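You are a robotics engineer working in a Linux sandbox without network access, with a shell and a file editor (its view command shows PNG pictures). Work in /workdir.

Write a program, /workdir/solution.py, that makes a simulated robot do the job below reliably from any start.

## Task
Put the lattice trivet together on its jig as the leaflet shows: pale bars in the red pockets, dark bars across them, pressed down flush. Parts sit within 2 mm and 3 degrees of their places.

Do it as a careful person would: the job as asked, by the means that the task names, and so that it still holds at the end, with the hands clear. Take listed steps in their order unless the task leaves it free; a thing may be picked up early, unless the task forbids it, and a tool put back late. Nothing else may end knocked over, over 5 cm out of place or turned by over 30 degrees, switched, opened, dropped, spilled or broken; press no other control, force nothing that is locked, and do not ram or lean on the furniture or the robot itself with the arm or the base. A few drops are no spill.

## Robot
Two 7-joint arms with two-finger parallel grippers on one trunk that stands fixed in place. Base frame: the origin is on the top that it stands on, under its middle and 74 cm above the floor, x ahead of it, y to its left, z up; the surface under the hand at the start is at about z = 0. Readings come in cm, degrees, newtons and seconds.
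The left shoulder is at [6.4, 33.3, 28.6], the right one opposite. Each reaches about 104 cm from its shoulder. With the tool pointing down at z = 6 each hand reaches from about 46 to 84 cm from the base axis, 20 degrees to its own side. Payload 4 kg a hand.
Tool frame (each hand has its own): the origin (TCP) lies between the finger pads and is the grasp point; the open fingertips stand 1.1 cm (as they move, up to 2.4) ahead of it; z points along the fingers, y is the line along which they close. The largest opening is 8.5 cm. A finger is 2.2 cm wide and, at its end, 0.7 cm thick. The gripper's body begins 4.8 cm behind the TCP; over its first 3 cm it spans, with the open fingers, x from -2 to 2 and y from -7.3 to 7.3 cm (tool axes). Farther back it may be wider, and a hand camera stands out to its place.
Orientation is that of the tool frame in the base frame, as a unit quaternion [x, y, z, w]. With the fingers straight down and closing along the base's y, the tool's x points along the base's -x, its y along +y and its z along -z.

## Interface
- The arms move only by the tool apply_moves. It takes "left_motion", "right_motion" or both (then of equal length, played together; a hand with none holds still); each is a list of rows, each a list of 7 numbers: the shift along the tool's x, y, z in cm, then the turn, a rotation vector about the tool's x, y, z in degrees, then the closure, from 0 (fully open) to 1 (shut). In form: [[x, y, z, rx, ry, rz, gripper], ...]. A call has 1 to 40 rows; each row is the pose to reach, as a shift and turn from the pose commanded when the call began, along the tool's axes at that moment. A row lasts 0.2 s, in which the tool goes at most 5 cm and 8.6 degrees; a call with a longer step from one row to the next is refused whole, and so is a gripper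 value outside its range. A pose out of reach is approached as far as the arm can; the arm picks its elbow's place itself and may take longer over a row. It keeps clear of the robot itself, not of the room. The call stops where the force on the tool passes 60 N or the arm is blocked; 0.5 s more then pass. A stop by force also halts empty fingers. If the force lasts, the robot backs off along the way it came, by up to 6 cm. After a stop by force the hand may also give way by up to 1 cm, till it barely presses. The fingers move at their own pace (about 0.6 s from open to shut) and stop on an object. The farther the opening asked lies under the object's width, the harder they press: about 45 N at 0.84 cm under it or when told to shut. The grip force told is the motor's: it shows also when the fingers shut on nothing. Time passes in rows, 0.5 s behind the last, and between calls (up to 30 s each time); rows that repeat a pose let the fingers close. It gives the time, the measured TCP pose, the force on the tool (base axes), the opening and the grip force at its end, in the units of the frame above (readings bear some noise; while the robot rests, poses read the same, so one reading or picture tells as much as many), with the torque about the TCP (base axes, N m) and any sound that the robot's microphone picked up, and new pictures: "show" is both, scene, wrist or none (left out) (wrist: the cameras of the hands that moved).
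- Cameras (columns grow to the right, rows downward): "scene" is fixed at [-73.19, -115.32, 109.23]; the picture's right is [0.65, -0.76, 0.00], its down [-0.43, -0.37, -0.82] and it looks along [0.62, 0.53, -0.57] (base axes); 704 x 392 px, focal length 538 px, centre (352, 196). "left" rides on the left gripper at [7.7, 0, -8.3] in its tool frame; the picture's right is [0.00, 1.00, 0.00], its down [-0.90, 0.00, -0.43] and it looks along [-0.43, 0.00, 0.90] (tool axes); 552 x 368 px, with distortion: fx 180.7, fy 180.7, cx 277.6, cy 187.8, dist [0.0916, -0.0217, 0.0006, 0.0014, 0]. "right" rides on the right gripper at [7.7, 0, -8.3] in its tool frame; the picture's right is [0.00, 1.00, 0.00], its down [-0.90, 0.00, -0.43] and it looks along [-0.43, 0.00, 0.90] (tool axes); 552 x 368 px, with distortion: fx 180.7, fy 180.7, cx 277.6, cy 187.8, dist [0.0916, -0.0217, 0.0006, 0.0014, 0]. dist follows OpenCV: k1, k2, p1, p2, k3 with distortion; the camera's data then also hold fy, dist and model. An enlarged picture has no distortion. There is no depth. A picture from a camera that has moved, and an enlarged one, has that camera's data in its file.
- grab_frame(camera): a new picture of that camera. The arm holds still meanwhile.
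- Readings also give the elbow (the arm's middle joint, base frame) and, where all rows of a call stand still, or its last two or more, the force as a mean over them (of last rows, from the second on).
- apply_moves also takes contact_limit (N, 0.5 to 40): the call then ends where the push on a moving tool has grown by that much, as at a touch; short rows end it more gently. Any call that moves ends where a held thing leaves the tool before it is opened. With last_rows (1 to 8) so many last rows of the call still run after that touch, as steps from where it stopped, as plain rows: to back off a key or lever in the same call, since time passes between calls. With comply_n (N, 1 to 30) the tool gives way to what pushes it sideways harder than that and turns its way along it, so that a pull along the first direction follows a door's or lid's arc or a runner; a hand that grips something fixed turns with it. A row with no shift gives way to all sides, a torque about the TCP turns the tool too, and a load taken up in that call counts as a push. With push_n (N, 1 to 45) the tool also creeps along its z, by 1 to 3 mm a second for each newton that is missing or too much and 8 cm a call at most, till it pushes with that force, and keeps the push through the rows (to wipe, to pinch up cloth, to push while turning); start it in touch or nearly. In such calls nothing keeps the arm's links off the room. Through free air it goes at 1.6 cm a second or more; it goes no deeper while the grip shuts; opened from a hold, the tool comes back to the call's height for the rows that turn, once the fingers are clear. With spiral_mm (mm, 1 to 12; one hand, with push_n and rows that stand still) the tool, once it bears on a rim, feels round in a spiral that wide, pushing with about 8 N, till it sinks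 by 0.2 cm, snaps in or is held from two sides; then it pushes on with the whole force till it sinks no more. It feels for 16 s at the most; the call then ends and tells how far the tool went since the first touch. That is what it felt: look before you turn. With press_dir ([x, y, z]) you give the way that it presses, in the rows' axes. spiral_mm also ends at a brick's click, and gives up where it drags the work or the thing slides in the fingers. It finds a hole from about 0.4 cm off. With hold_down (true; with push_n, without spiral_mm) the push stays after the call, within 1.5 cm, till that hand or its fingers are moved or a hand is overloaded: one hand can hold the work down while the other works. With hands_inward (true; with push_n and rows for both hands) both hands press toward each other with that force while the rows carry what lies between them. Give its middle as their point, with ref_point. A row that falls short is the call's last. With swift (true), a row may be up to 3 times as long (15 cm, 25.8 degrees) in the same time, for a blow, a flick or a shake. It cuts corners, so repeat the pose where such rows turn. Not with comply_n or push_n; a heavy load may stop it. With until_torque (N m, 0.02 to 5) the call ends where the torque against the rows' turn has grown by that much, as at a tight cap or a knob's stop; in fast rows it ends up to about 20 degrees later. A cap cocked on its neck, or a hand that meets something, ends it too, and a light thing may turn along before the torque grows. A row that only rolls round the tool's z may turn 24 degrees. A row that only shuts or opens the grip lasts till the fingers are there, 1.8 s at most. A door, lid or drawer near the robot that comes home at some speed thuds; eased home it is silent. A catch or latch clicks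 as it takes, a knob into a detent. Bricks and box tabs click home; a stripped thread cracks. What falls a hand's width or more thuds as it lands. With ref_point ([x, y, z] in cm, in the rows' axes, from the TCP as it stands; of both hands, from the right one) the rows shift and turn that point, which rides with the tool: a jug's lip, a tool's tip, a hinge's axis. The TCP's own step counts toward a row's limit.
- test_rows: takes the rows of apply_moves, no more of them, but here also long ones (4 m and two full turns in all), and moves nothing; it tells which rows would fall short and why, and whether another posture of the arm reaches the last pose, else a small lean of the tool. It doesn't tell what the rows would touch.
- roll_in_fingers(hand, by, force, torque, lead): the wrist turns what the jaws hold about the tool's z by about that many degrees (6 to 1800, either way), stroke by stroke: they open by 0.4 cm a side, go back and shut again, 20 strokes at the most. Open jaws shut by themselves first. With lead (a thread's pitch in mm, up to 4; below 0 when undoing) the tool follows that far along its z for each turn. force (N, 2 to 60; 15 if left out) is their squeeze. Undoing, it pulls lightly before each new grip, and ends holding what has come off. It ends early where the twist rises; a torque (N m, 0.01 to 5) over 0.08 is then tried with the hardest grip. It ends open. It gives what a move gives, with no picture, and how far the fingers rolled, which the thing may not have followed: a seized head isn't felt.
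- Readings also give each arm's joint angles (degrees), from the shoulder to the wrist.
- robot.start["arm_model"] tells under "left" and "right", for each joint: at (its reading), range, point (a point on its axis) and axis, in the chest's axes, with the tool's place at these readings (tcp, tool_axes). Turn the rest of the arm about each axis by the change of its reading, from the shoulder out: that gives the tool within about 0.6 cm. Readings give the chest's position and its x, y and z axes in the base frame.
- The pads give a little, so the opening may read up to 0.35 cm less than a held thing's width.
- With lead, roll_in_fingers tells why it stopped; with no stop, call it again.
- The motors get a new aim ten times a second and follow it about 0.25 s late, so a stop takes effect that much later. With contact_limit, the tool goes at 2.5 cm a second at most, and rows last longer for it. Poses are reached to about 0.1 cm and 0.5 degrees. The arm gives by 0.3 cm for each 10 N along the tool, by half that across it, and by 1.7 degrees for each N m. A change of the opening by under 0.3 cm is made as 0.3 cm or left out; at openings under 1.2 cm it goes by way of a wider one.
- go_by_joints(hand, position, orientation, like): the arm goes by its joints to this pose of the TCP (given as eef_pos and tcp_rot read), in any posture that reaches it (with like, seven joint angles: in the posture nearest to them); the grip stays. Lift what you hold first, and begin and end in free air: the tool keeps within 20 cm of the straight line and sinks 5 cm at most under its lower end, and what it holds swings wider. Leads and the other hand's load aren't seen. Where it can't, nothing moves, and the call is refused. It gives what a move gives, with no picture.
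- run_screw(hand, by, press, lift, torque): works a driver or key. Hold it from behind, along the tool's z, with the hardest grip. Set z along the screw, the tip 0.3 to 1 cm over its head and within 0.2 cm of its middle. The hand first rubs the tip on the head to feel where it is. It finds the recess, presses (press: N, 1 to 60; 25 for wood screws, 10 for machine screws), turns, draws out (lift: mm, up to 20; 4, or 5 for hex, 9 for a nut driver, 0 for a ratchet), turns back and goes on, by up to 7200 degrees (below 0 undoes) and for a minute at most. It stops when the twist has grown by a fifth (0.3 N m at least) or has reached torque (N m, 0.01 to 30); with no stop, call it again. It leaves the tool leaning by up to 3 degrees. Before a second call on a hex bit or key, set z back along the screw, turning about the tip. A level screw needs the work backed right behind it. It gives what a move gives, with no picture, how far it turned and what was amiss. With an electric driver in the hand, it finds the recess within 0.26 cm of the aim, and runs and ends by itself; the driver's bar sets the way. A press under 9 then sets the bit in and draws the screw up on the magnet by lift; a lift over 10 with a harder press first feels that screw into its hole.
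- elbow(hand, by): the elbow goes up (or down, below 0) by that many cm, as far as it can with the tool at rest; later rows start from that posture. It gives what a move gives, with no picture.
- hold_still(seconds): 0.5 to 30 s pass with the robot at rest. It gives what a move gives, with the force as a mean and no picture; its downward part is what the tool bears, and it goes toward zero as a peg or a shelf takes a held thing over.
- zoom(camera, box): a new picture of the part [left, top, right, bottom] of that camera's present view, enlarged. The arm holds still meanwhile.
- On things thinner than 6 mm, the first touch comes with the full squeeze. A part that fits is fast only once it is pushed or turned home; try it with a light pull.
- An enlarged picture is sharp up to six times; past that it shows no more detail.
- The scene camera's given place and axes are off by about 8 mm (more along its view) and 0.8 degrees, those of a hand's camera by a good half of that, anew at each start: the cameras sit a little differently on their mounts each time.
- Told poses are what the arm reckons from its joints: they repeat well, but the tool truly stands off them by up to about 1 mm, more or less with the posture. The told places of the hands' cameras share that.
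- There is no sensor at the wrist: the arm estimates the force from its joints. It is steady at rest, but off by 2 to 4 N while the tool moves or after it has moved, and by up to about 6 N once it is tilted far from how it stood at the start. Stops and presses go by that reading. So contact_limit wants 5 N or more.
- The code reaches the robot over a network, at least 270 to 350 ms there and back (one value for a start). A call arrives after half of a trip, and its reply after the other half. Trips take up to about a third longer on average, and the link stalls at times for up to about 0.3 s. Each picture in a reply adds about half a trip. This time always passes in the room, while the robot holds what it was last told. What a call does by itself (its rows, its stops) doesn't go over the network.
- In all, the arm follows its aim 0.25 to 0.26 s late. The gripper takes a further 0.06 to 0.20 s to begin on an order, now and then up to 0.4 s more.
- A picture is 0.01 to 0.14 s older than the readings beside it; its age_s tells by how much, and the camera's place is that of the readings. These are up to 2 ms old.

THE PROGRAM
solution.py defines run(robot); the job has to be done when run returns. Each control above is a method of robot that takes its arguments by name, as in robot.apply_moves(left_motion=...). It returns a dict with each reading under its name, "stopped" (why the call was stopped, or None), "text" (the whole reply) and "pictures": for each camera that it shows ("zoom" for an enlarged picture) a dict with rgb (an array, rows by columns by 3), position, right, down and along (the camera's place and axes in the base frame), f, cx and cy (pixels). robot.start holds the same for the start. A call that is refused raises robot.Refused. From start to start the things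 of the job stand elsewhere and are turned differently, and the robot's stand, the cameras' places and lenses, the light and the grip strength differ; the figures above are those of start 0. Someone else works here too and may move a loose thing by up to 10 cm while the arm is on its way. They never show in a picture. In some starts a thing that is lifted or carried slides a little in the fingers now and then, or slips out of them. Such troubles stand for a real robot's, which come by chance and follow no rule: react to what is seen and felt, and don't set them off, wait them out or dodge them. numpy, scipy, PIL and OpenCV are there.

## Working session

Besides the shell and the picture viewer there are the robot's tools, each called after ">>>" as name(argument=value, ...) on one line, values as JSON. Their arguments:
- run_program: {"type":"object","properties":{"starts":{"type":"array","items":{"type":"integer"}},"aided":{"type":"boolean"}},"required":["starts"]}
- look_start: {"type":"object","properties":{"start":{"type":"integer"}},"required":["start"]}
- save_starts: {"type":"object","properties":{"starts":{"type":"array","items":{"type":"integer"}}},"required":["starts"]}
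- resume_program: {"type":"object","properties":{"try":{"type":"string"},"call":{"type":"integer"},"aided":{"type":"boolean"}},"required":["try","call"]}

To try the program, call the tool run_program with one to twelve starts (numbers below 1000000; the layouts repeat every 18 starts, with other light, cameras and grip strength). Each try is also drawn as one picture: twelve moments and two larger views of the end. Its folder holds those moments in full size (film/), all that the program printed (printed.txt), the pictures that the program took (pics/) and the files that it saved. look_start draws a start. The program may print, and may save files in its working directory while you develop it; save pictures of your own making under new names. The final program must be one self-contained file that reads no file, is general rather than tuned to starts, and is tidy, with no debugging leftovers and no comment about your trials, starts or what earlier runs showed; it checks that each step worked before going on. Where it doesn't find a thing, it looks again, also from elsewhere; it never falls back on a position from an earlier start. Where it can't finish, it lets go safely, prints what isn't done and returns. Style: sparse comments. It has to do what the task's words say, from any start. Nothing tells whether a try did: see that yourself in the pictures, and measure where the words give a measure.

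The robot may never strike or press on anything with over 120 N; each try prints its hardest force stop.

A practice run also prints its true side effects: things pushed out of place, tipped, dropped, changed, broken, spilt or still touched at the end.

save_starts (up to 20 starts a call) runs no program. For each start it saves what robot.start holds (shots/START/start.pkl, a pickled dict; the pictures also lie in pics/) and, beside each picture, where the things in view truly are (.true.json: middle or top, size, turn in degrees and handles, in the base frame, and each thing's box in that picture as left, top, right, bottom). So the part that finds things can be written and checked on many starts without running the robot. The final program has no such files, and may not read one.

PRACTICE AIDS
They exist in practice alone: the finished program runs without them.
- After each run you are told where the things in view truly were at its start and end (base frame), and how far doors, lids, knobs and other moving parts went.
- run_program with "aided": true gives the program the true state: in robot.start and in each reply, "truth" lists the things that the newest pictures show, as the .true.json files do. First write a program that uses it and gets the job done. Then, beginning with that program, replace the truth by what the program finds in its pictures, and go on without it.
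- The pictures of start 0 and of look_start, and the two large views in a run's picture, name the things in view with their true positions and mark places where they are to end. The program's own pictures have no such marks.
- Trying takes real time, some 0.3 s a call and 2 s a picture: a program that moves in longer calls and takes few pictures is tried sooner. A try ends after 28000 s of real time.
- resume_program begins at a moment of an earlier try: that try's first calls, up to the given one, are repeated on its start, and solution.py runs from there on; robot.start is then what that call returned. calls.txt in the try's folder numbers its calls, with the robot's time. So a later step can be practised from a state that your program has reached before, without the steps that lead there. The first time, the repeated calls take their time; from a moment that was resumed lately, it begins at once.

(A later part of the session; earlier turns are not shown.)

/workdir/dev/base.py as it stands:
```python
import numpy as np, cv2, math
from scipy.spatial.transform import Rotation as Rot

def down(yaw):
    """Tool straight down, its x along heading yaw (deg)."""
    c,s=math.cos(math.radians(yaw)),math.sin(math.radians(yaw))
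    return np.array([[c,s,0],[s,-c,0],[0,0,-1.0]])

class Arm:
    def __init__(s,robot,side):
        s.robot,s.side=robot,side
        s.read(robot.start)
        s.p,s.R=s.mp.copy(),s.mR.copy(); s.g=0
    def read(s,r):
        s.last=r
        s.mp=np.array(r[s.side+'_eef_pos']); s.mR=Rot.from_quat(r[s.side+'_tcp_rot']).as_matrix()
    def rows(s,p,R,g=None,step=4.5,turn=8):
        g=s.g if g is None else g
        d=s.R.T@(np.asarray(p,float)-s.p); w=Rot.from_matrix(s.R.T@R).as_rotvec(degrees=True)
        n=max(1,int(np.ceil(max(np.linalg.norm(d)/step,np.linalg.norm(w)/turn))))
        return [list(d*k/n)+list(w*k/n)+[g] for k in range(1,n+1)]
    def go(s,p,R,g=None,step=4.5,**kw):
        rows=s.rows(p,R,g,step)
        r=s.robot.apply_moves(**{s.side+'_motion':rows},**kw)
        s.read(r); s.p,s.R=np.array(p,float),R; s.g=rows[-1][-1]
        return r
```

```bash
cd /workdir; ls runs/003_start7 runs/003_start7/*/; head -c 3500 runs/003_start7/printed.txt; cat runs/003_start7/calls.txt | cut -c1-200
```

```text
runs/003_start7:
calls.txt
film
film.png
pics
printed.txt
solution.py

runs/003_start7/film/:
00_0s.png
01_0s.png
02_7s.png
03_7s.png
04_9s.png
05_9s.png
06_11s.png
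07_11s.png
08_14s.png
09_14s.png
10_15s.png
11_15s.png

runs/003_start7/pics/:
000_left.json
000_left.png
000_right.json
000_right.png
000_scene.json
000_scene.png
002_zoom.json
002_zoom.png
003_zoom.json
003_zoom.png
004_zoom.json
004_zoom.png
005_zoom.json
005_zoom.png
006_zoom.json
006_zoom.png
007_right.json
007_right.png
009_zoom.json
009_zoom.png
010_right.json
010_right.png
010_scene.json
010_scene.png
011_right.json
011_right.png
011_scene.json
011_scene.png
012_zoom.json
012_zoom.png
013_right.json
013_right.png
013_scene.json
013_scene.png
['Refused', 'start']
clock: 1.7
left_eef_pos: [36.65, 18.55, 44.93]
left_tcp_rot: [-0.001, 1.0, -0.001, 0.001]
left_contact_force: [0.1, 1.2, 0.0]
left_ft_torque: [0.01, 0.04, -0.02]
left_opening: 8.52
left_finger_force: 0.1
left_joint angles: [13.1, 4.4, -13.3, 76.0, 1.0, 99.7, 153.8]
left_elbow: [9.1, 32.9, 70.53]
right_eef_pos: [47.19, -26.98, 35.69]
right_tcp_rot: [0.0, 1.0, 0.001, 0.0]
right_contact_force: [0.1, 0.1, 0.1]
right_ft_torque: [-0.02, 0.01, 0.0]
right_opening: 8.52
right_finger_force: 0.0
right_joint angles: [-34.1, 26.9, -68.3, 79.4, 24.9, 90.0, 148.1]
right_elbow: [20.8, -44.19, 66.41]
left joints allow a turn about the tool's z of: [20.0, -330.0]
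chest position: [0.01, -0.01, 28.6]
chest axes: [[1.0, 0.0001, 0.0], [-0.0001, 1.0, 0.0], [0.0, 0.0, 1.0]]
2.06 times; it has an f, cx and cy of its own {'zoom': {'position': array([-34.31,  18.96,  68.36]), 'right': array([-0.2592, -0.9658,  0.    ]), 'down': array([-0.616 ,  0.1653, -0.7702]), 'along': array([ 0.7439, -0.1997, -0.6378]), 'f': 908.4, 'cx': 681.1, 'cy': 342.5, 'age_s': 0.101, 'rgb': (392, 704, 3)}}
clock: 7.0
left_eef_pos: [36.66, 18.5, 44.88]
left_tcp_rot: [0.0, 1.0, 0.0, 0.0]
left_contact_force: [0.1, 1.1, 0.1]
left_ft_torque: [0.02, 0.05, -0.02]
left_opening: 8.52
left_finger_force: 0.0
left_joint angles: [13.2, 4.5, -13.3, 75.9, 1.1, 99.7, 153.6]
left_elbow: [9.19, 32.8, 70.51]
right_eef_pos: [38.32, 0.17, 21.93]
right_tcp_rot: [-0.382, 0.924, -0.001, -0.002]
right_contact_force: [-2.2, -2.4, -1.2]
right_ft_torque: [0.26, -0.36, 0.05]
right_opening: 8.52
right_finger_force: 0.1
right_joint angles: [8.4, 41.7, -66.3, 88.8, 38.9, 75.6, 145.4]
right_elbow: [33.4, -29.92, 60.38]
right joints allow a turn about the tool's z of: [360.0, -50.0]
chest position: [0.01, -0.01, 28.6]
chest axes: [[1.0, 0.0001, 0.0], [-0.0001, 1.0, 0.0], [0.0, 0.0, 1.0]]
2.29 times; it has an f, cx and cy of its own {'zoom': {'position': array([32.84, -5.23, 30.34]), 'right': array([-7.050e-01,  7.092e-01,  4.000e-04]), 'down': array([0.6405, 0.6364, 0.43  ]), 'along': array([ 0.3047,  0.3034, -0.9028]), 'f': 413.8, 'cx': 282.0, 'cy': 343.9, 'age_s': 0.032, 'rgb': (372, 552, 3)}}
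clock: 9.3
left_eef_pos: [36.65, 18.48, 44.93]
left_tcp_rot: [0.0, 1.0, 0.0, 0.0]
left_contact_force: [-0.1, 1.0, 0.0]
left_ft_torque: [0.03, 0.03, -0.01]
left_opening: 8.52
left_finger_force: 0.0
left_joint angles: [13.2, 4.5, -13.4, 75.9, 1.0, 99.7, 153.7]
left_elbow: [9.19, 32.8, 70.51]
right_eef_pos: [35.37, -2.89, 11.95]
right_tcp_rot: [-0.381, 0.925, 0.0, -0.001]
right_contact_force: [0.3, -2.2, -0.3]
right_ft_torque: [0.25, 0.1, 0.06]
right_opening: 8.52
right_finger_force: 0.1
right_joint angles: [7.6, 44.8, -61.3, 105.7, 46.2, 58.8, 136.5]
right_elbow: [35.11, -30.02, 58.79]
right joints allow a turn about the tool's z of: [360.0, -60.0]
chest position: [0.01, -0.01, 28.6]
chest axes: [[1.0, 0.0, 0.0], [0.0, 1.0, 0.0], [0.0, 0.0, 1.0]]
clock: 11.2
left_eef_pos: [36.64, 18.48, 44.93]
left_tcp_rot: [0.0, 1.0, 0.0, 0.0]
left_contact_force: [0.0, 1.2, 0.0]
left_ft_torque: [0.01, 0.03, -0.02]
left_opening: 8.52
left_finger_force: 0.0
left_joint angles: [13.2, 4.4, -13.3, 75.9, 1.0, 99.7, 153.7]
left_elbow: [9.19, 32.8, 70.51]
right_eef_pos: [41.81, -9.31, 7.95]
right_tcp_rot: [-0.381, 0.925, 0.001, -0.001]
right_contact_force: [0.0, -1.2, -0.5]
right_ft_torque: [0.09, -0.03, 0.05]
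right_opening: 8.52
right_finger_force: 0.1
right_joint angles: [-2.5, 49.6, -58.3, 106.3, 51.4, 55.5, 145.4]
right_elbow: [1 1.7 s apply_moves
2 2.0 s zoom
3 2.6 s zoom
4 3.1 s zoom
5 3.6 s zoom
6 4.2 s zoom
7 7.0 s apply_moves
8 7.5 s zoom
9 9.3 s apply_moves
10 11.2 s apply_moves
11 11.8 s zoom
12 13.7 s apply_moves
13 14.4 s test_rows
```

```bash
cd /workdir; cat > dev/mont.py <<'E'
import sys,cv2,numpy as np
out=sys.argv[1]; cols=int(sys.argv[2]); sc=float(sys.argv[3])
ims=[cv2.imread(f) for f in sys.argv[4:]]
ims=[cv2.resize(i,None,fx=sc,fy=sc,interpolation=cv2.INTER_CUBIC if sc>1 else cv2.INTER_AREA) for i in ims]
h=max(i.shape[0] for i in ims); w=max(i.shape[1] for i in ims)
rows=(len(ims)+cols-1)//cols
M=np.zeros((rows*h,cols*w,3),np.uint8)
for k,(i,f) in enumerate(zip(ims,sys.argv[4:])):
    r,c=divmod(k,cols); M[r*h:r*h+i.shape[0],c*w:c*w+i.shape[1]]=i
    cv2.putText(M,f.split('/')[-1][:-4],(c*w+4,r*h+14),0,0.5,(0,255,255),1)
cv2.imwrite(out,M)
E
P=runs/003_start7/pics; python3 dev/mont.py dev/m.png 2 1 $P/003_zoom.png $P/004_zoom.png $P/005_zoom.png $P/006_zoom.png; python3 dev/mont.py dev/m2.png 2 1.4 $P/007_right.png $P/009_zoom.png $P/010_right.png $P/011_right.png $P/012_zoom.png $P/013_right.png
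```

```text
(no output)
```

View /workdir/dev/m.png

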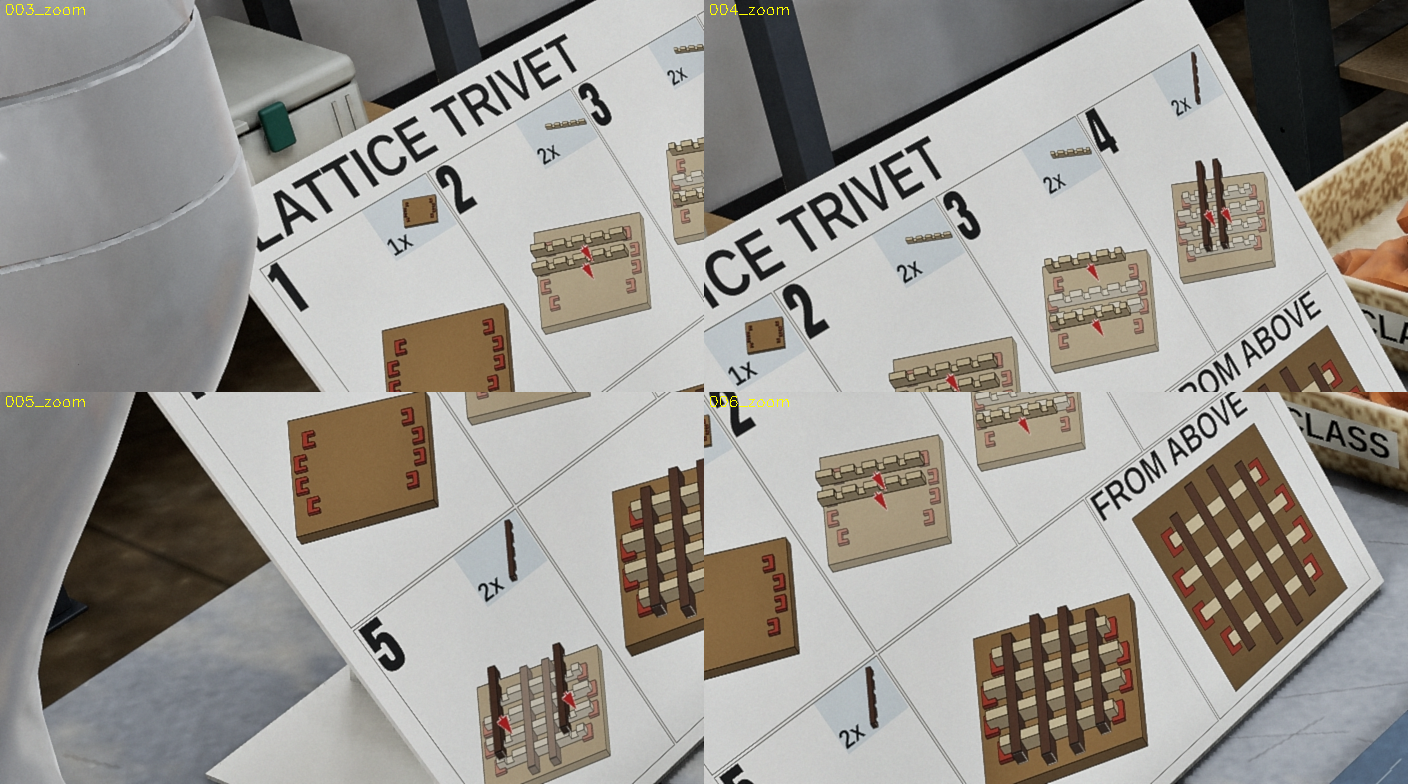

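View /workdir/dev/m2.png

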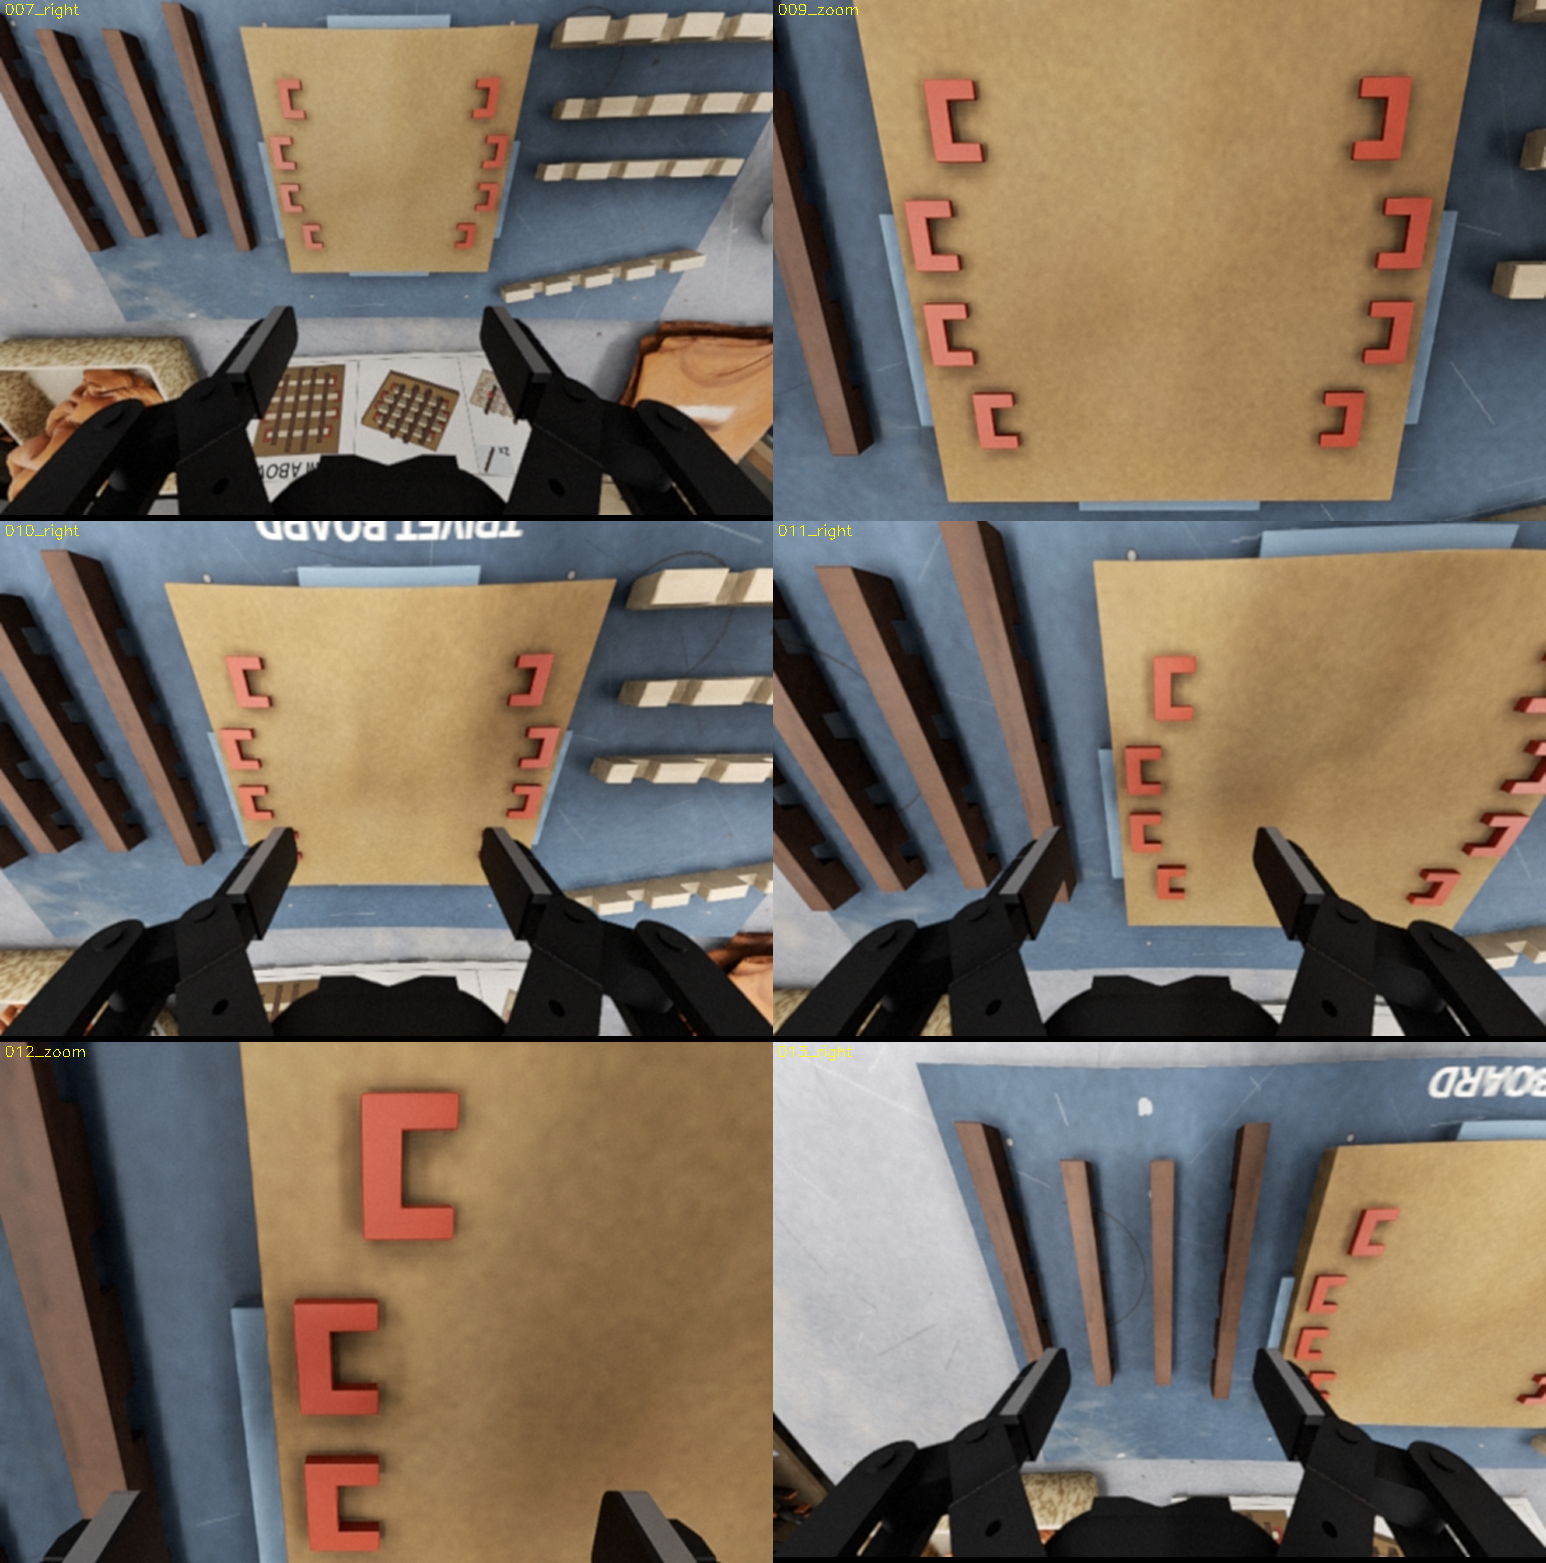

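```bash
cd /workdir; cat dev/base.py > solution.py; cat >> solution.py <<'E'
import pickle
def run(robot):
    L,R=Arm(robot,'left'),Arm(robot,'right')
    log=[]
    def z(cam,box):
        r=robot.zoom(camera=cam,box=box); log.append((R.last['text'],R.mp,R.mR,r['pictures']['zoom']))
    def tilt(yaw,pitch=0,roll=0):
        return down(yaw)@Rot.from_euler('yx',[pitch,roll],degrees=True).as_matrix()
    J=np.array([35.355,-2.828,0]); u=np.array([1,-1,0])/2**.5; v=np.array([1,1,0])/2**.5; Z=np.array([0,0,1.])
    L.go(L.p+[8,22,10],L.R)
    R.go(J+v*4+Z*14,down(225))
    R.go(J+v*0+Z*12,tilt(225,25)); z('right',[130,50,430,320])
    R.go(J+v*2+Z*12,tilt(225,0)); z('right',[130,30,430,260])
    R.go(J+u*9+v*6+Z*8,tilt(225,0)); z('right',[220,40,340,140])
    R.go(J-u*24+v*10+Z*10,tilt(225,0)); z('right',[90,20,460,200])
    R.go(J-u*24+v*7+Z*6.5,tilt(225,0)); z('right',[220,60,340,140]); z('right',[200,120,360,220]); z('right',[90,20,460,200])
    R.go(J-u*24+v*7+Z*14,tilt(225,0))
    R.go(J+u*29+v*-2+Z*14,tilt(225,0))
    R.go(J+u*36+v*-2+Z*7,tilt(225,0)); z('right',[300,20,550,220]);z('right',[330,80,430,160])
    R.go(J+u*24+v*-2+Z*7,tilt(225,0)); z('right',[130,0,430,220])
    pickle.dump(log,open('log.pkl','wb'))
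    R.go(J+Z*20,down(225))
    for arm in (L,R):
        for p,yaw in [([14.6,10.4,3],135),([14.6,10.4,3],-45),([2.4,10.3,3],142),([2.4,10.3,3],-38),([22.8,26.9,3],122),([22.8,26.9,3],-58),([9.8,5.2,2],93),([9.8,5.2,2],-87),([0,0,30],180),([28,-22,4],90),([26,-54,4],180)]:
            d=arm.R.T@(np.array(p)-arm.p); w=Rot.from_matrix(arm.R.T@down(yaw)).as_rotvec(degrees=True)
            d0=arm.R.T@(np.array(p)+[0,0,12]-arm.p)
            t=robot.test_rows(**{arm.side+'_motion':[list(d0)+list(w)+[.7],list(d)+list(w)+[.7]]})
            print(arm.side,p,yaw,t['text'], [k for k in t if k not in('text','stopped','pictures')])
E
```

```text
(no output)
```

>>> run_program(starts=[7])

```text
start 7: the program ran to its end; ended at 43 s after 44 calls; force stops 0; side effects: none; picture: runs/004_start7/film.png
truly, at the start (base frame, cm): short maple bar middle [14.6, 10.4, 2.3], turned -45.0 degrees; long maple bar middle [11.0, 6.7, 2.3], turned -45.0 degrees; long maple bar middle [26.6, 22.9, 2.3], turned 150.0 degrees; short maple bar middle [18.3, 14.1, 2.3], turned -45.0 degrees; short walnut bar middle [49.3, -19.6, 2.3], turned 45.0 degrees; long walnut bar middle [45.6, -15.9, 2.3], turned 45.0 degrees; long walnut bar middle [56.6, -26.9, 2.3], turned 45.0 degrees; short walnut bar middle [53.0, -23.3, 2.3], turned 45.0 degrees; trivet jig middle [35.4, -2.8, 2.5], turned -45.0 degrees; trivet board middle [36.8, -1.4, 1.1], turned -45.0 degrees; trivet leaflet middle [60.4, 23.3, 13.3], turned -42.0 degrees
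truly, at the end (base frame, cm): short maple bar middle [14.6, 10.4, 2.3], turned -45.0 degrees; long maple bar middle [11.0, 6.7, 2.3], turned -45.0 degrees; long maple bar middle [26.6, 22.9, 2.3], turned 150.0 degrees; short maple bar middle [18.3, 14.1, 2.3], turned -45.0 degrees; short walnut bar middle [49.3, -19.6, 2.3], turned 45.0 degrees; long walnut bar middle [45.6, -15.9, 2.3], turned 45.0 degrees; long walnut bar middle [56.6, -26.9, 2.3], turned 45.0 degrees; short walnut bar middle [53.0, -23.3, 2.3], turned 45.0 degrees; trivet jig middle [35.4, -2.8, 2.5], turned -45.0 degrees; trivet board middle [36.8, -1.4, 1.1], turned -45.0 degrees; trivet leaflet middle [60.4, 23.3, 13.3], turned -42.0 degrees
ure reaches the last pose from here; it does with the tool turned by [-8.0, 13.0, 0.0] degrees about the base axes) ['left hand would fall short']
left [22.8, 26.9, 3] -58 left hand would fall short: row 2 (row 2: joint 4 at its end (1 is at the shoulder); short by 10.4 cm and 0.0 degrees; no clear posture reaches the last pose from here; it does with the tool turned by [-8.0, 13.0, 0.0] degrees about the base axes) ['left hand would fall short']
left [9.8, 5.2, 2] 93 every row is in reach ['every row is in reach']
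left [9.8, 5.2, 2] -87 every row is in reach ['every row is in reach']
left [0, 0, 30] 180 left hand would fall short: row 1, 2 (row 1: the arm would meet the robot's body; short by 1.2 cm and 0.0 degrees; no clear posture reaches the last pose from here; it does with the tool turned by [-30.0, 0.0, 0.0] degrees about the base axes) ['left hand would fall short']
left [28, -22, 4] 90 left hand would fall short: row 1, 2 (row 1: the arm would meet the other arm; short by 33.3 cm and 49.0 degrees; another posture of the arm reaches the last pose) ['left hand would fall short']
left [26, -54, 4] 180 left hand would fall short: row 1, 2 (row 1: the arm would meet the other arm; short by 65.7 cm and 0.0 degrees; no clear posture reaches the last pose from here) ['left hand would fall short']
right [14.6, 10.4, 3] 135 every row is in reach ['every row is in reach']
right [14.6, 10.4, 3] -45 every row is in reach ['every row is in reach']
right [2.4, 10.3, 3] 142 every row is in reach ['every row is in reach']
right [2.4, 10.3, 3] -38 every row is in reach ['every row is in reach']
right [22.8, 26.9, 3] 122 every row is in reach ['every row is in reach']
right [22.8, 26.9, 3] -58 right hand would fall short: row 1, 2 (row 1: joint 7 at its end (1 is at the shoulder); short by 5.5 cm and 14.0 degrees; another posture of the arm reaches the last pose) ['right hand would fall short']
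right [9.8, 5.2, 2] 93 every row is in reach ['every row is in reach']
right [9.8, 5.2, 2] -87 every row is in reach ['every row is in reach']
right [0, 0, 30] 180 right hand would fall short: row 1, 2 (row 1: the arm would meet the robot's body; short by 1.3 cm and 1.0 degrees; no clear posture reaches the last pose from here; it does with the tool turned by [-30.0, 0.0, 0.0] degrees about the base axes) ['right hand would fall short']
right [28, -22, 4] 90 every row is in reach ['every row is in reach']
right [26, -54, 4] 180 every row is in reach ['every row is in reach']
```

```bash
cd /workdir; cat runs/004_start7/printed.txt | head -12; ls runs/004_start7 ; P=runs/004_start7/pics; python3 dev/mont.py dev/m.png 3 1 $P/*zoom.png
```

```text
left [14.6, 10.4, 3] 135 every row is in reach ['every row is in reach']
left [14.6, 10.4, 3] -45 every row is in reach ['every row is in reach']
left [2.4, 10.3, 3] 142 left hand would fall short: row 2 (row 2: the arm would meet the robot's body; short by 1.8 cm and 0.0 degrees; no clear posture reaches the last pose from here; it does with the tool turned by [-4.0, 30.0, 0.0] degrees about the base axes) ['left hand would fall short']
left [2.4, 10.3, 3] -38 left hand would fall short: row 2 (row 2: the arm would meet the robot's body; short by 1.8 cm and 0.0 degrees; no clear posture reaches the last pose from here; it does with the tool turned by [-4.0, 30.0, 0.0] degrees about the base axes) ['left hand would fall short']
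left [22.8, 26.9, 3] 122 left hand would fall short: row 2 (row 2: joint 4 at its end (1 is at the shoulder); short by 9.6 cm and 0.0 degrees; no clear posture reaches the last pose from here; it does with the tool turned by [-8.0, 13.0, 0.0] degrees about the base axes) ['left hand would fall short']
left [22.8, 26.9, 3] -58 left hand would fall short: row 2 (row 2: joint 4 at its end (1 is at the shoulder); short by 10.4 cm and 0.0 degrees; no clear posture reaches the last pose from here; it does with the tool turned by [-8.0, 13.0, 0.0] degrees about the base axes) ['left hand would fall short']
left [9.8, 5.2, 2] 93 every row is in reach ['every row is in reach']
left [9.8, 5.2, 2] -87 every row is in reach ['every row is in reach']
left [0, 0, 30] 180 left hand would fall short: row 1, 2 (row 1: the arm would meet the robot's body; short by 1.2 cm and 0.0 degrees; no clear posture reaches the last pose from here; it does with the tool turned by [-30.0, 0.0, 0.0] degrees about the base axes) ['left hand would fall short']
left [28, -22, 4] 90 left hand would fall short: row 1, 2 (row 1: the arm would meet the other arm; short by 33.3 cm and 49.0 degrees; another posture of the arm reaches the last pose) ['left hand would fall short']
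left [26, -54, 4] 180 left hand would fall short: row 1, 2 (row 1: the arm would meet the other arm; short by 65.7 cm and 0.0 degrees; no clear posture reaches the last pose from here) ['left hand would fall short']
right [14.6, 10.4, 3] 135 every row is in reach ['every row is in reach']
calls.txt
film
film.png
log.pkl
pics
printed.txt
solution.py
```

View /workdir/dev/m.png

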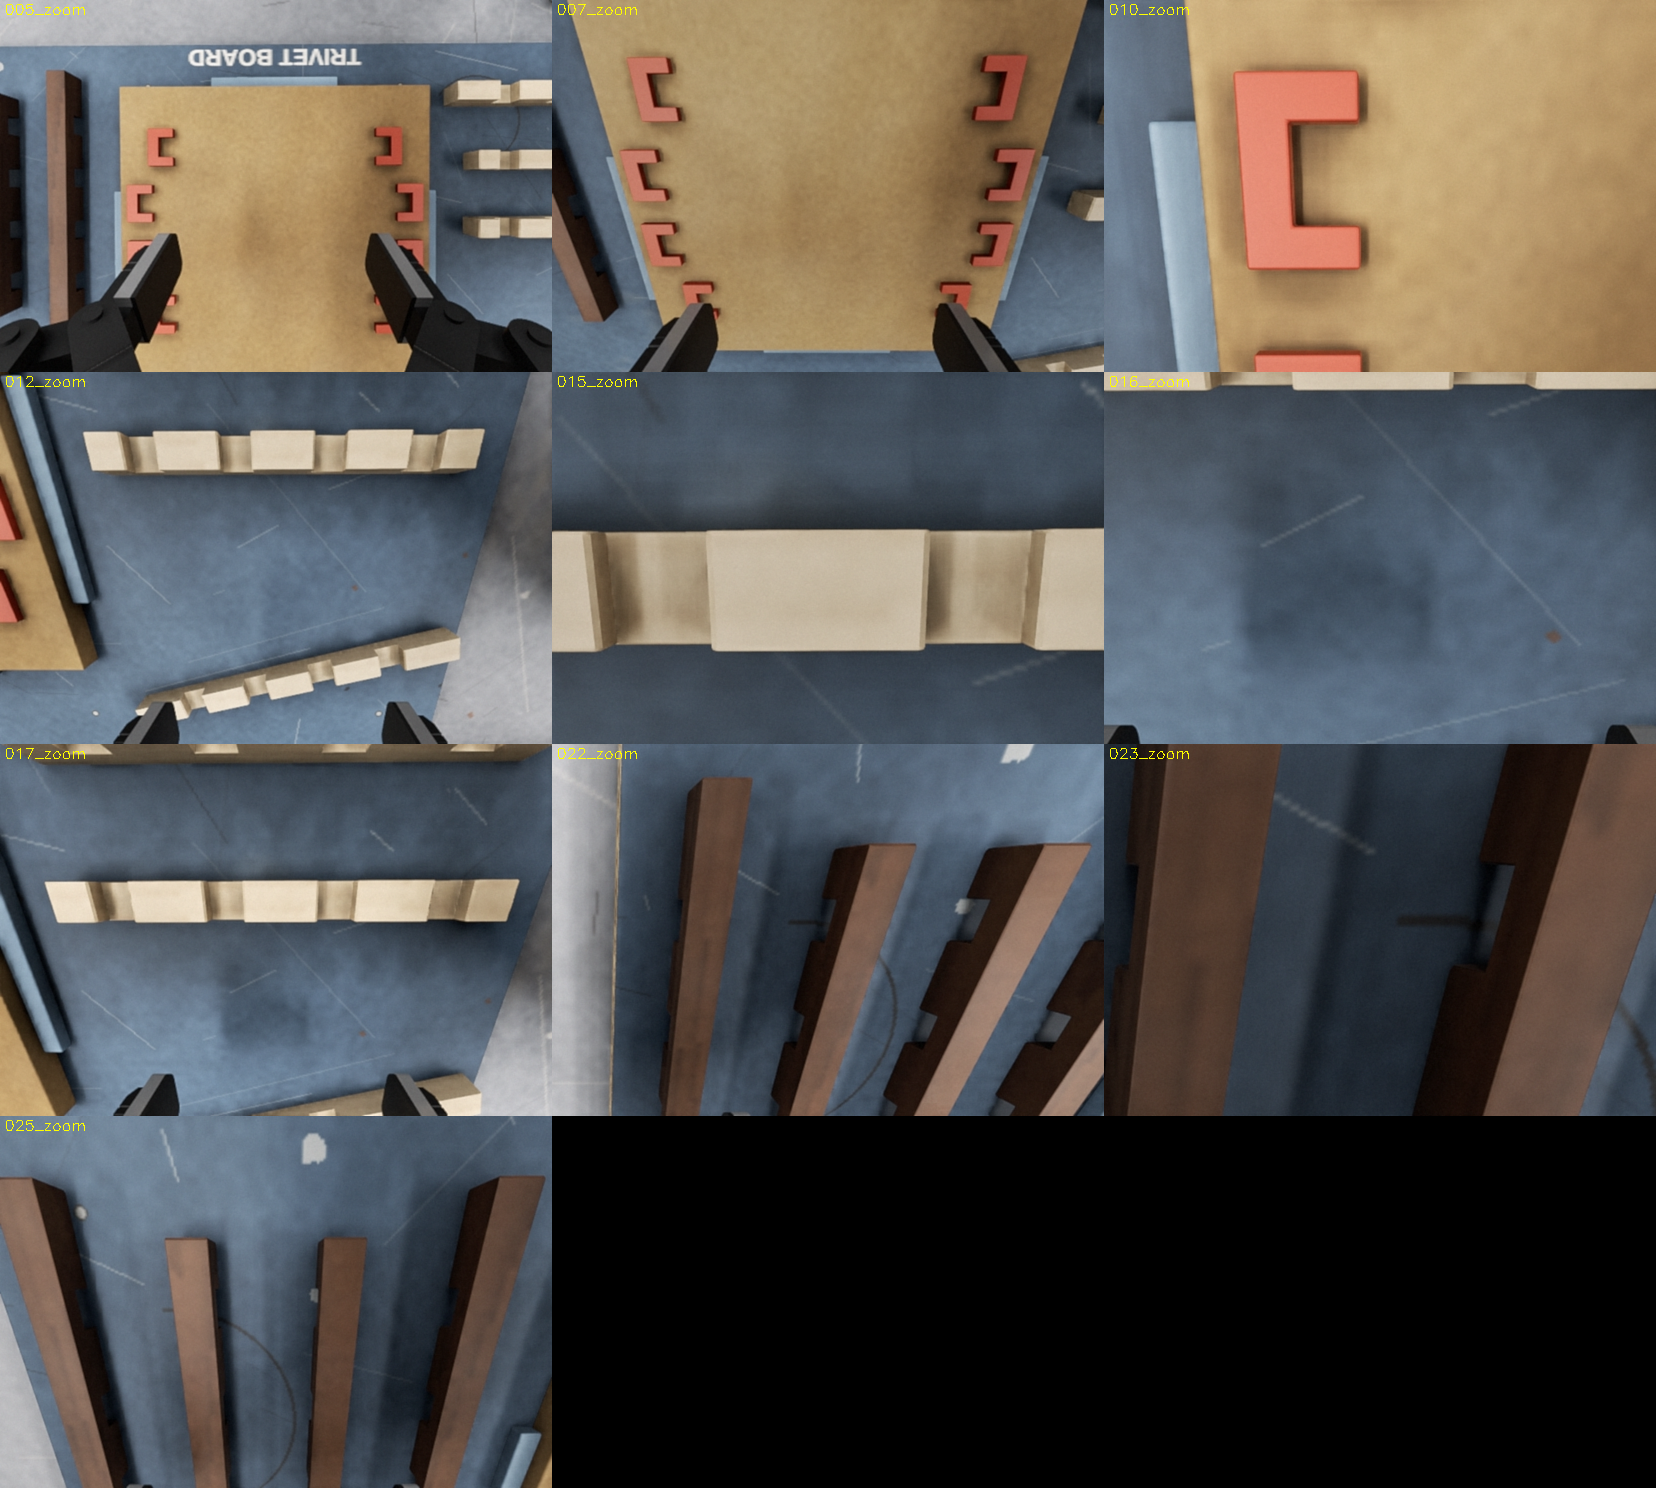

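```bash
cd /workdir; cat dev/base.py > solution.py; cat >> solution.py <<'E'
import pickle
def run(robot):
    L,R=Arm(robot,'left'),Arm(robot,'right')
    log=[]
    def z(box,tag=''):
        r=robot.zoom(camera='right',box=box); log.append((tag,{k:v for k,v in R.last.items() if k!='pictures'},r['pictures']['zoom']))
    def pl(tag=''):
        r=robot.grab_frame(camera='right'); log.append((tag,{k:v for k,v in R.last.items() if k!='pictures'},r['pictures']['right'])); return r
    def tilt(yaw,pitch=0,roll=0):
        return down(yaw)@Rot.from_euler('yx',[pitch,roll],degrees=True).as_matrix()
    J=np.array([35.355,-2.828,0]); u=np.array([1,-1,0])/2**.5; v=np.array([1,1,0])/2**.5; Z=np.array([0,0,1.])
    L.go(L.p+[0,0,8],L.R); L.go([35,45,42],L.R)
    R.go(J+Z*20,down(180),g=0.75)
    for yaw,pitch,roll,h in [(225,0,0,14),(225,20,0,12),(180,0,0,14),(135,0,0,14),(135,20,0,12),(135,10,20,14),(135,10,-20,14),(135,0,0,8),(135,0,0,22),(90,0,0,14),(45,0,0,14),(45,20,0,12),(45,0,0,8),(0,0,0,14),(-45,0,0,14)]:
        M=tilt(yaw,pitch,roll)
        d=M@np.array([-0.17,0,0.985])
        cam=J+Z*3.5-d*(h+8.3-3.5)/-d[2]
        R.go(cam-M@[7.7,0,-8.3],M)
        R.read(robot.hold_still(seconds=0.5))
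        r=pl('jig'); z([110,20,445,243],'jig')
    print(r['text'],r.keys())
    R.go(J+Z*20,down(45)); R.go(J+Z*14,down(135))
    def err(p,M): return np.round((R.mp-p)*10,2),np.round(Rot.from_matrix(R.mR@M.T).as_rotvec(degrees=True),2)
    M=down(135)
    for p in (J+Z*7+v*2.1,J+Z*7-v*6.3,J+Z*7+v*6.3):
        R.go(p,M); print('arrive',*err(p,M),R.last['right_contact_force'])
        for i in range(2):
            R.read(robot.hold_still(seconds=0.5)); print(' wait',*err(p,M),R.last['right_contact_force'])
        for i in range(3):
            R.p,R.R=R.mp,R.mR; R.go(p,M); print(' fix',*err(p,M),R.last['right_contact_force'])
        for i in range(3):
            p=p-Z*.5
            R.p=R.p-Z*0; R.go(p,M,step=.25); print(' down',*err(p,M),R.last['right_contact_force'])
        R.go(p+Z*4,M)
    R.go(J+Z*20,down(135))
    for p,M in [([22,0,20],tilt(180,25)),([18,14,22],tilt(225,25)),([16,-14,22],tilt(135,25)),([20,4,8],tilt(190,-0)),([24,0,14],tilt(0,-35))]:
        R.go(R.p*[1,1,0]+Z*22,R.R); R.go([26,0,22],M); R.go(p,M); print(R.last['stopped'],R.mp); pl('pole')
    pickle.dump(log,open('log.pkl','wb'))
E
```

```text
(no output)
```

>>> run_program(starts=[7])

```text
start 7: the program ran to its end; ended at 152 s after 116 calls; force stops 0; side effects: none; picture: runs/005_start7/film.png
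truly, at the start (base frame, cm): short maple bar middle [14.6, 10.4, 2.3], turned -45.0 degrees; long maple bar middle [11.0, 6.7, 2.3], turned -45.0 degrees; long maple bar middle [26.6, 22.9, 2.3], turned 150.0 degrees; short maple bar middle [18.3, 14.1, 2.3], turned -45.0 degrees; short walnut bar middle [49.3, -19.6, 2.3], turned 45.0 degrees; long walnut bar middle [45.6, -15.9, 2.3], turned 45.0 degrees; long walnut bar middle [56.6, -26.9, 2.3], turned 45.0 degrees; short walnut bar middle [53.0, -23.3, 2.3], turned 45.0 degrees; trivet jig middle [35.4, -2.8, 2.5], turned -45.0 degrees; trivet board middle [36.8, -1.4, 1.1], turned -45.0 degrees; trivet leaflet middle [60.4, 23.3, 13.3], turned -42.0 degrees
truly, at the end (base frame, cm): short maple bar middle [14.6, 10.4, 2.3], turned -45.0 degrees; long maple bar middle [11.0, 6.7, 2.3], turned -45.0 degrees; long maple bar middle [26.6, 22.9, 2.3], turned 150.0 degrees; short maple bar middle [18.3, 14.1, 2.3], turned -45.0 degrees; short walnut bar middle [49.3, -19.6, 2.3], turned 45.0 degrees; long walnut bar middle [45.6, -15.9, 2.3], turned 45.0 degrees; long walnut bar middle [56.6, -26.9, 2.3], turned 45.0 degrees; short walnut bar middle [53.0, -23.3, 2.3], turned 45.0 degrees; trivet jig middle [35.4, -2.8, 2.5], turned -45.0 degrees; trivet board middle [36.8, -1.4, 1.1], turned -45.0 degrees; folded orange t-shirt middle [26.3, 51.8, 3.1], turned 136.0 degrees; folded orange t-shirt middle [25.1, 51.6, 1.0], turned 134.0 degrees; toy mallet middle [44.0, 58.3, 1.7], turned 135.0 degrees; trivet leaflet middle [60.4, 23.3, 13.3], turned -42.0 degrees
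taken dict_keys(['stopped', 'text', 'taken', 'pictures'])
arrive [ 0.   -0.47 -0.4 ] [-0.17  0.19 -0.03] [-2.4, -1.2, 0.1]
 wait [ 0.   -0.47 -0.3 ] [ 0.    0.   -0.03] [-2.3, -1.3, -0.5]
 wait [ 0.   -0.47 -0.4 ] [ 0.    0.   -0.03] [-2.2, -1.3, -0.4]
 fix [ 0.   -0.47 -0.4 ] [ 0.    0.   -0.03] [-2.2, -1.3, -0.4]
 fix [0.1  0.83 0.6 ] [ 0.    0.   -0.03] [-2.0, -1.6, -0.9]
 fix [ 0.   -0.67 -0.3 ] [ 0.    0.   -0.03] [-2.0, -1.5, -0.1]
 down [ 0.2  -0.47 -0.4 ] [ 0.    0.   -0.03] [-1.9, -1.0, 0.2]
 down [ 0.3  -0.47  0.2 ] [ 0.    0.   -0.03] [-2.1, -1.0, 0.8]
 down [-0.3  -0.47  0.  ] [ 0.    0.   -0.03] [-1.5, -0.6, 1.5]
arrive [ 0.4  -0.17 -0.3 ] [ 0.    0.   -0.03] [-1.7, 0.1, 1.0]
 wait [ 0.5  -0.07 -0.2 ] [ 0.    0.   -0.03] [-1.7, 0.1, 1.0]
 wait [ 0.5  -0.07 -0.2 ] [ 0.    0.   -0.03] [-1.8, 0.1, 1.0]
 fix [-0.5  -0.57 -0.1 ] [ 0.    0.   -0.03] [-1.5, -0.3, 0.6]
 fix [-0.3   0.03 -0.3 ] [ 0.    0.   -0.03] [-2.0, -0.4, 0.3]
 fix [0.5  0.23 0.8 ] [ 0.    0.   -0.03] [-2.3, -0.7, -0.3]
 down [0.7  0.03 0.7 ] [ 0.    0.   -0.03] [-2.5, -1.3, 0.2]
 down [0.7  0.13 0.7 ] [ 0.    0.   -0.03] [-3.2, -1.4, 0.7]
 down [ 0.5  -0.07  0.  ] [ 0.    0.   -0.03] [-3.2, -1.4, -0.1]
arrive [-0.3   0.43  0.4 ] [-0.12  0.3  -0.03] [-2.1, -2.2, 0.5]
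 wait [-0.2   0.03  0.4 ] [ 0.    0.   -0.03] [-2.3, -2.3, 0.5]
 wait [-0.2   0.03  0.3 ] [ 0.    0.   -0.03] [-2.3, -2.3, 0.5]
 fix [-0.2   0.03  0.3 ] [ 0.    0.   -0.03] [-2.3, -2.4, 0.6]
 fix [-0.2   0.03  0.3 ] [ 0.    0.   -0.03] [-2.3, -2.3, 0.5]
 fix [ 0.9  -0.17  0.2 ] [ 0.    0.   -0.03] [-2.5, -1.7, 0.1]
 down [ 1.3  -0.07 -0.4 ] [ 0.    0.   -0.03] [-1.6, -2.2, 0.9]
 down [ 0.5  -0.17 -0.6 ] [ 0.    0.   -0.03] [-1.7, -3.0, 0.7]
 down [ 0.7  -0.07 -0.7 ] [ 0.    0.   -0.03] [-1.1, -2.6, 1.0]
None [22.09 -0.1  19.96]
None [18.04 13.91 21.88]
None [ 16.11 -14.09  21.95]
None [20.03  3.95  7.93]
None [22.21  0.64 13.97]
```

```bash
cd /workdir; P=runs/005_start7/pics; ls $P | tr '\n' ' '; python3 dev/mont.py dev/m.png 3 1 $(ls $P/*right.png | tail -5) $(ls $P/*right.png | sed -n 9p)
cat > dev/fit0.py <<'E'
import pickle,numpy as np,cv2,sys
from scipy.spatial.transform import Rotation as Rot
from scipy.optimize import least_squares
from scipy.ndimage import map_coordinates
log=[l for l in pickle.load(open('runs/005_start7/log.pkl','rb')) if l[0]=='jig']
for tag,r,p in log[::4]:
    M=Rot.from_quat(r['right_tcp_rot']).as_matrix()
    print(np.round(M.T@(p['position']-r['right_eef_pos']),3), np.round(M.T@np.array([p['right'],p['down'],p['along']]).T,4).T.ravel(),p['f'],p['cx'],p['cy'],p['rgb'].shape)
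E
python3 dev/fit0.py
```

```text
000_left.json 000_left.png 000_right.json 000_right.png 000_scene.json 000_scene.png 008_right.json 008_right.png 009_zoom.json 009_zoom.png 012_right.json 012_right.png 013_zoom.json 013_zoom.png 017_right.json 017_right.png 018_zoom.json 018_zoom.png 022_right.json 022_right.png 023_zoom.json 023_zoom.png 027_right.json 027_right.png 028_zoom.json 028_zoom.png 031_right.json 031_right.png 032_zoom.json 032_zoom.png 036_right.json 036_right.png 037_zoom.json 037_zoom.png 041_right.json 041_right.png 042_zoom.json 042_zoom.png 045_right.json 045_right.png 046_zoom.json 046_zoom.png 050_right.json 050_right.png 051_zoom.json 051_zoom.png 055_right.json 055_right.png 056_zoom.json 056_zoom.png 060_right.json 060_right.png 061_zoom.json 061_zoom.png 064_right.json 064_right.png 065_zoom.json 065_zoom.png 069_right.json 069_right.png 070_zoom.json 070_zoom.png 074_right.json 074_right.png 075_zoom.json 075_zoom.png 120_right.json 120_right.png 125_right.json 125_right.png 130_right.json 130_right.png 134_right.json 134_right.png 139_right.json 139_right.png [ 7.693  0.094 -8.374] [-9.000e-04  1.000e+00 -1.000e-04 -9.019e-01 -9.000e-04 -4.320e-01
 -4.321e-01 -2.000e-04  9.019e-01] 180.7 277.6 187.8 (368, 552, 3)
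[ 7.75   0.046 -8.374] [ 1.000e-04  1.000e+00 -1.000e-03 -9.018e-01 -3.000e-04 -4.320e-01
 -4.320e-01  9.000e-04  9.018e-01] 180.7 277.6 187.8 (368, 552, 3)
[ 7.78  -0.023 -8.316] [ 7.000e-04  1.000e+00 -2.100e-03 -9.024e-01 -3.000e-04 -4.309e-01
 -4.308e-01  2.200e-03  9.024e-01] 180.7 277.6 187.8 (368, 552, 3)
[ 7.795 -0.013 -8.341] [-4.000e-04  1.000e+00 -2.900e-03 -9.022e-01 -1.700e-03 -4.312e-01
 -4.311e-01  2.400e-03  9.024e-01] 180.7 277.6 187.8 (368, 552, 3)
[ 7.763e+00  8.000e-03 -8.390e+00] [ 1.400e-03  1.000e+00  1.000e-04 -9.028e-01  1.300e-03 -4.302e-01
 -4.301e-01  6.000e-04  9.027e-01] 180.7 277.6 187.8 (368, 552, 3)
[ 7.658 -0.062 -8.404] [-3.000e-04  1.000e+00  7.000e-04 -9.032e-01  1.000e-04 -4.291e-01
 -4.293e-01 -6.000e-04  9.033e-01] 180.7 277.6 187.8 (368, 552, 3)
[ 7.653 -0.117 -8.372] [-3.0000e-04  1.0001e+00 -7.0000e-04 -9.0370e-01 -6.0000e-04 -4.2800e-01
 -4.2810e-01  4.0000e-04  9.0370e-01] 180.7 277.6 187.8 (368, 552, 3)
[ 7.586  0.038 -8.364] [-8.000e-04  1.000e+00  2.600e-03 -9.029e-01  3.000e-04 -4.297e-01
 -4.298e-01 -2.700e-03  9.029e-01] 180.7 277.6 187.8 (368, 552, 3)
```

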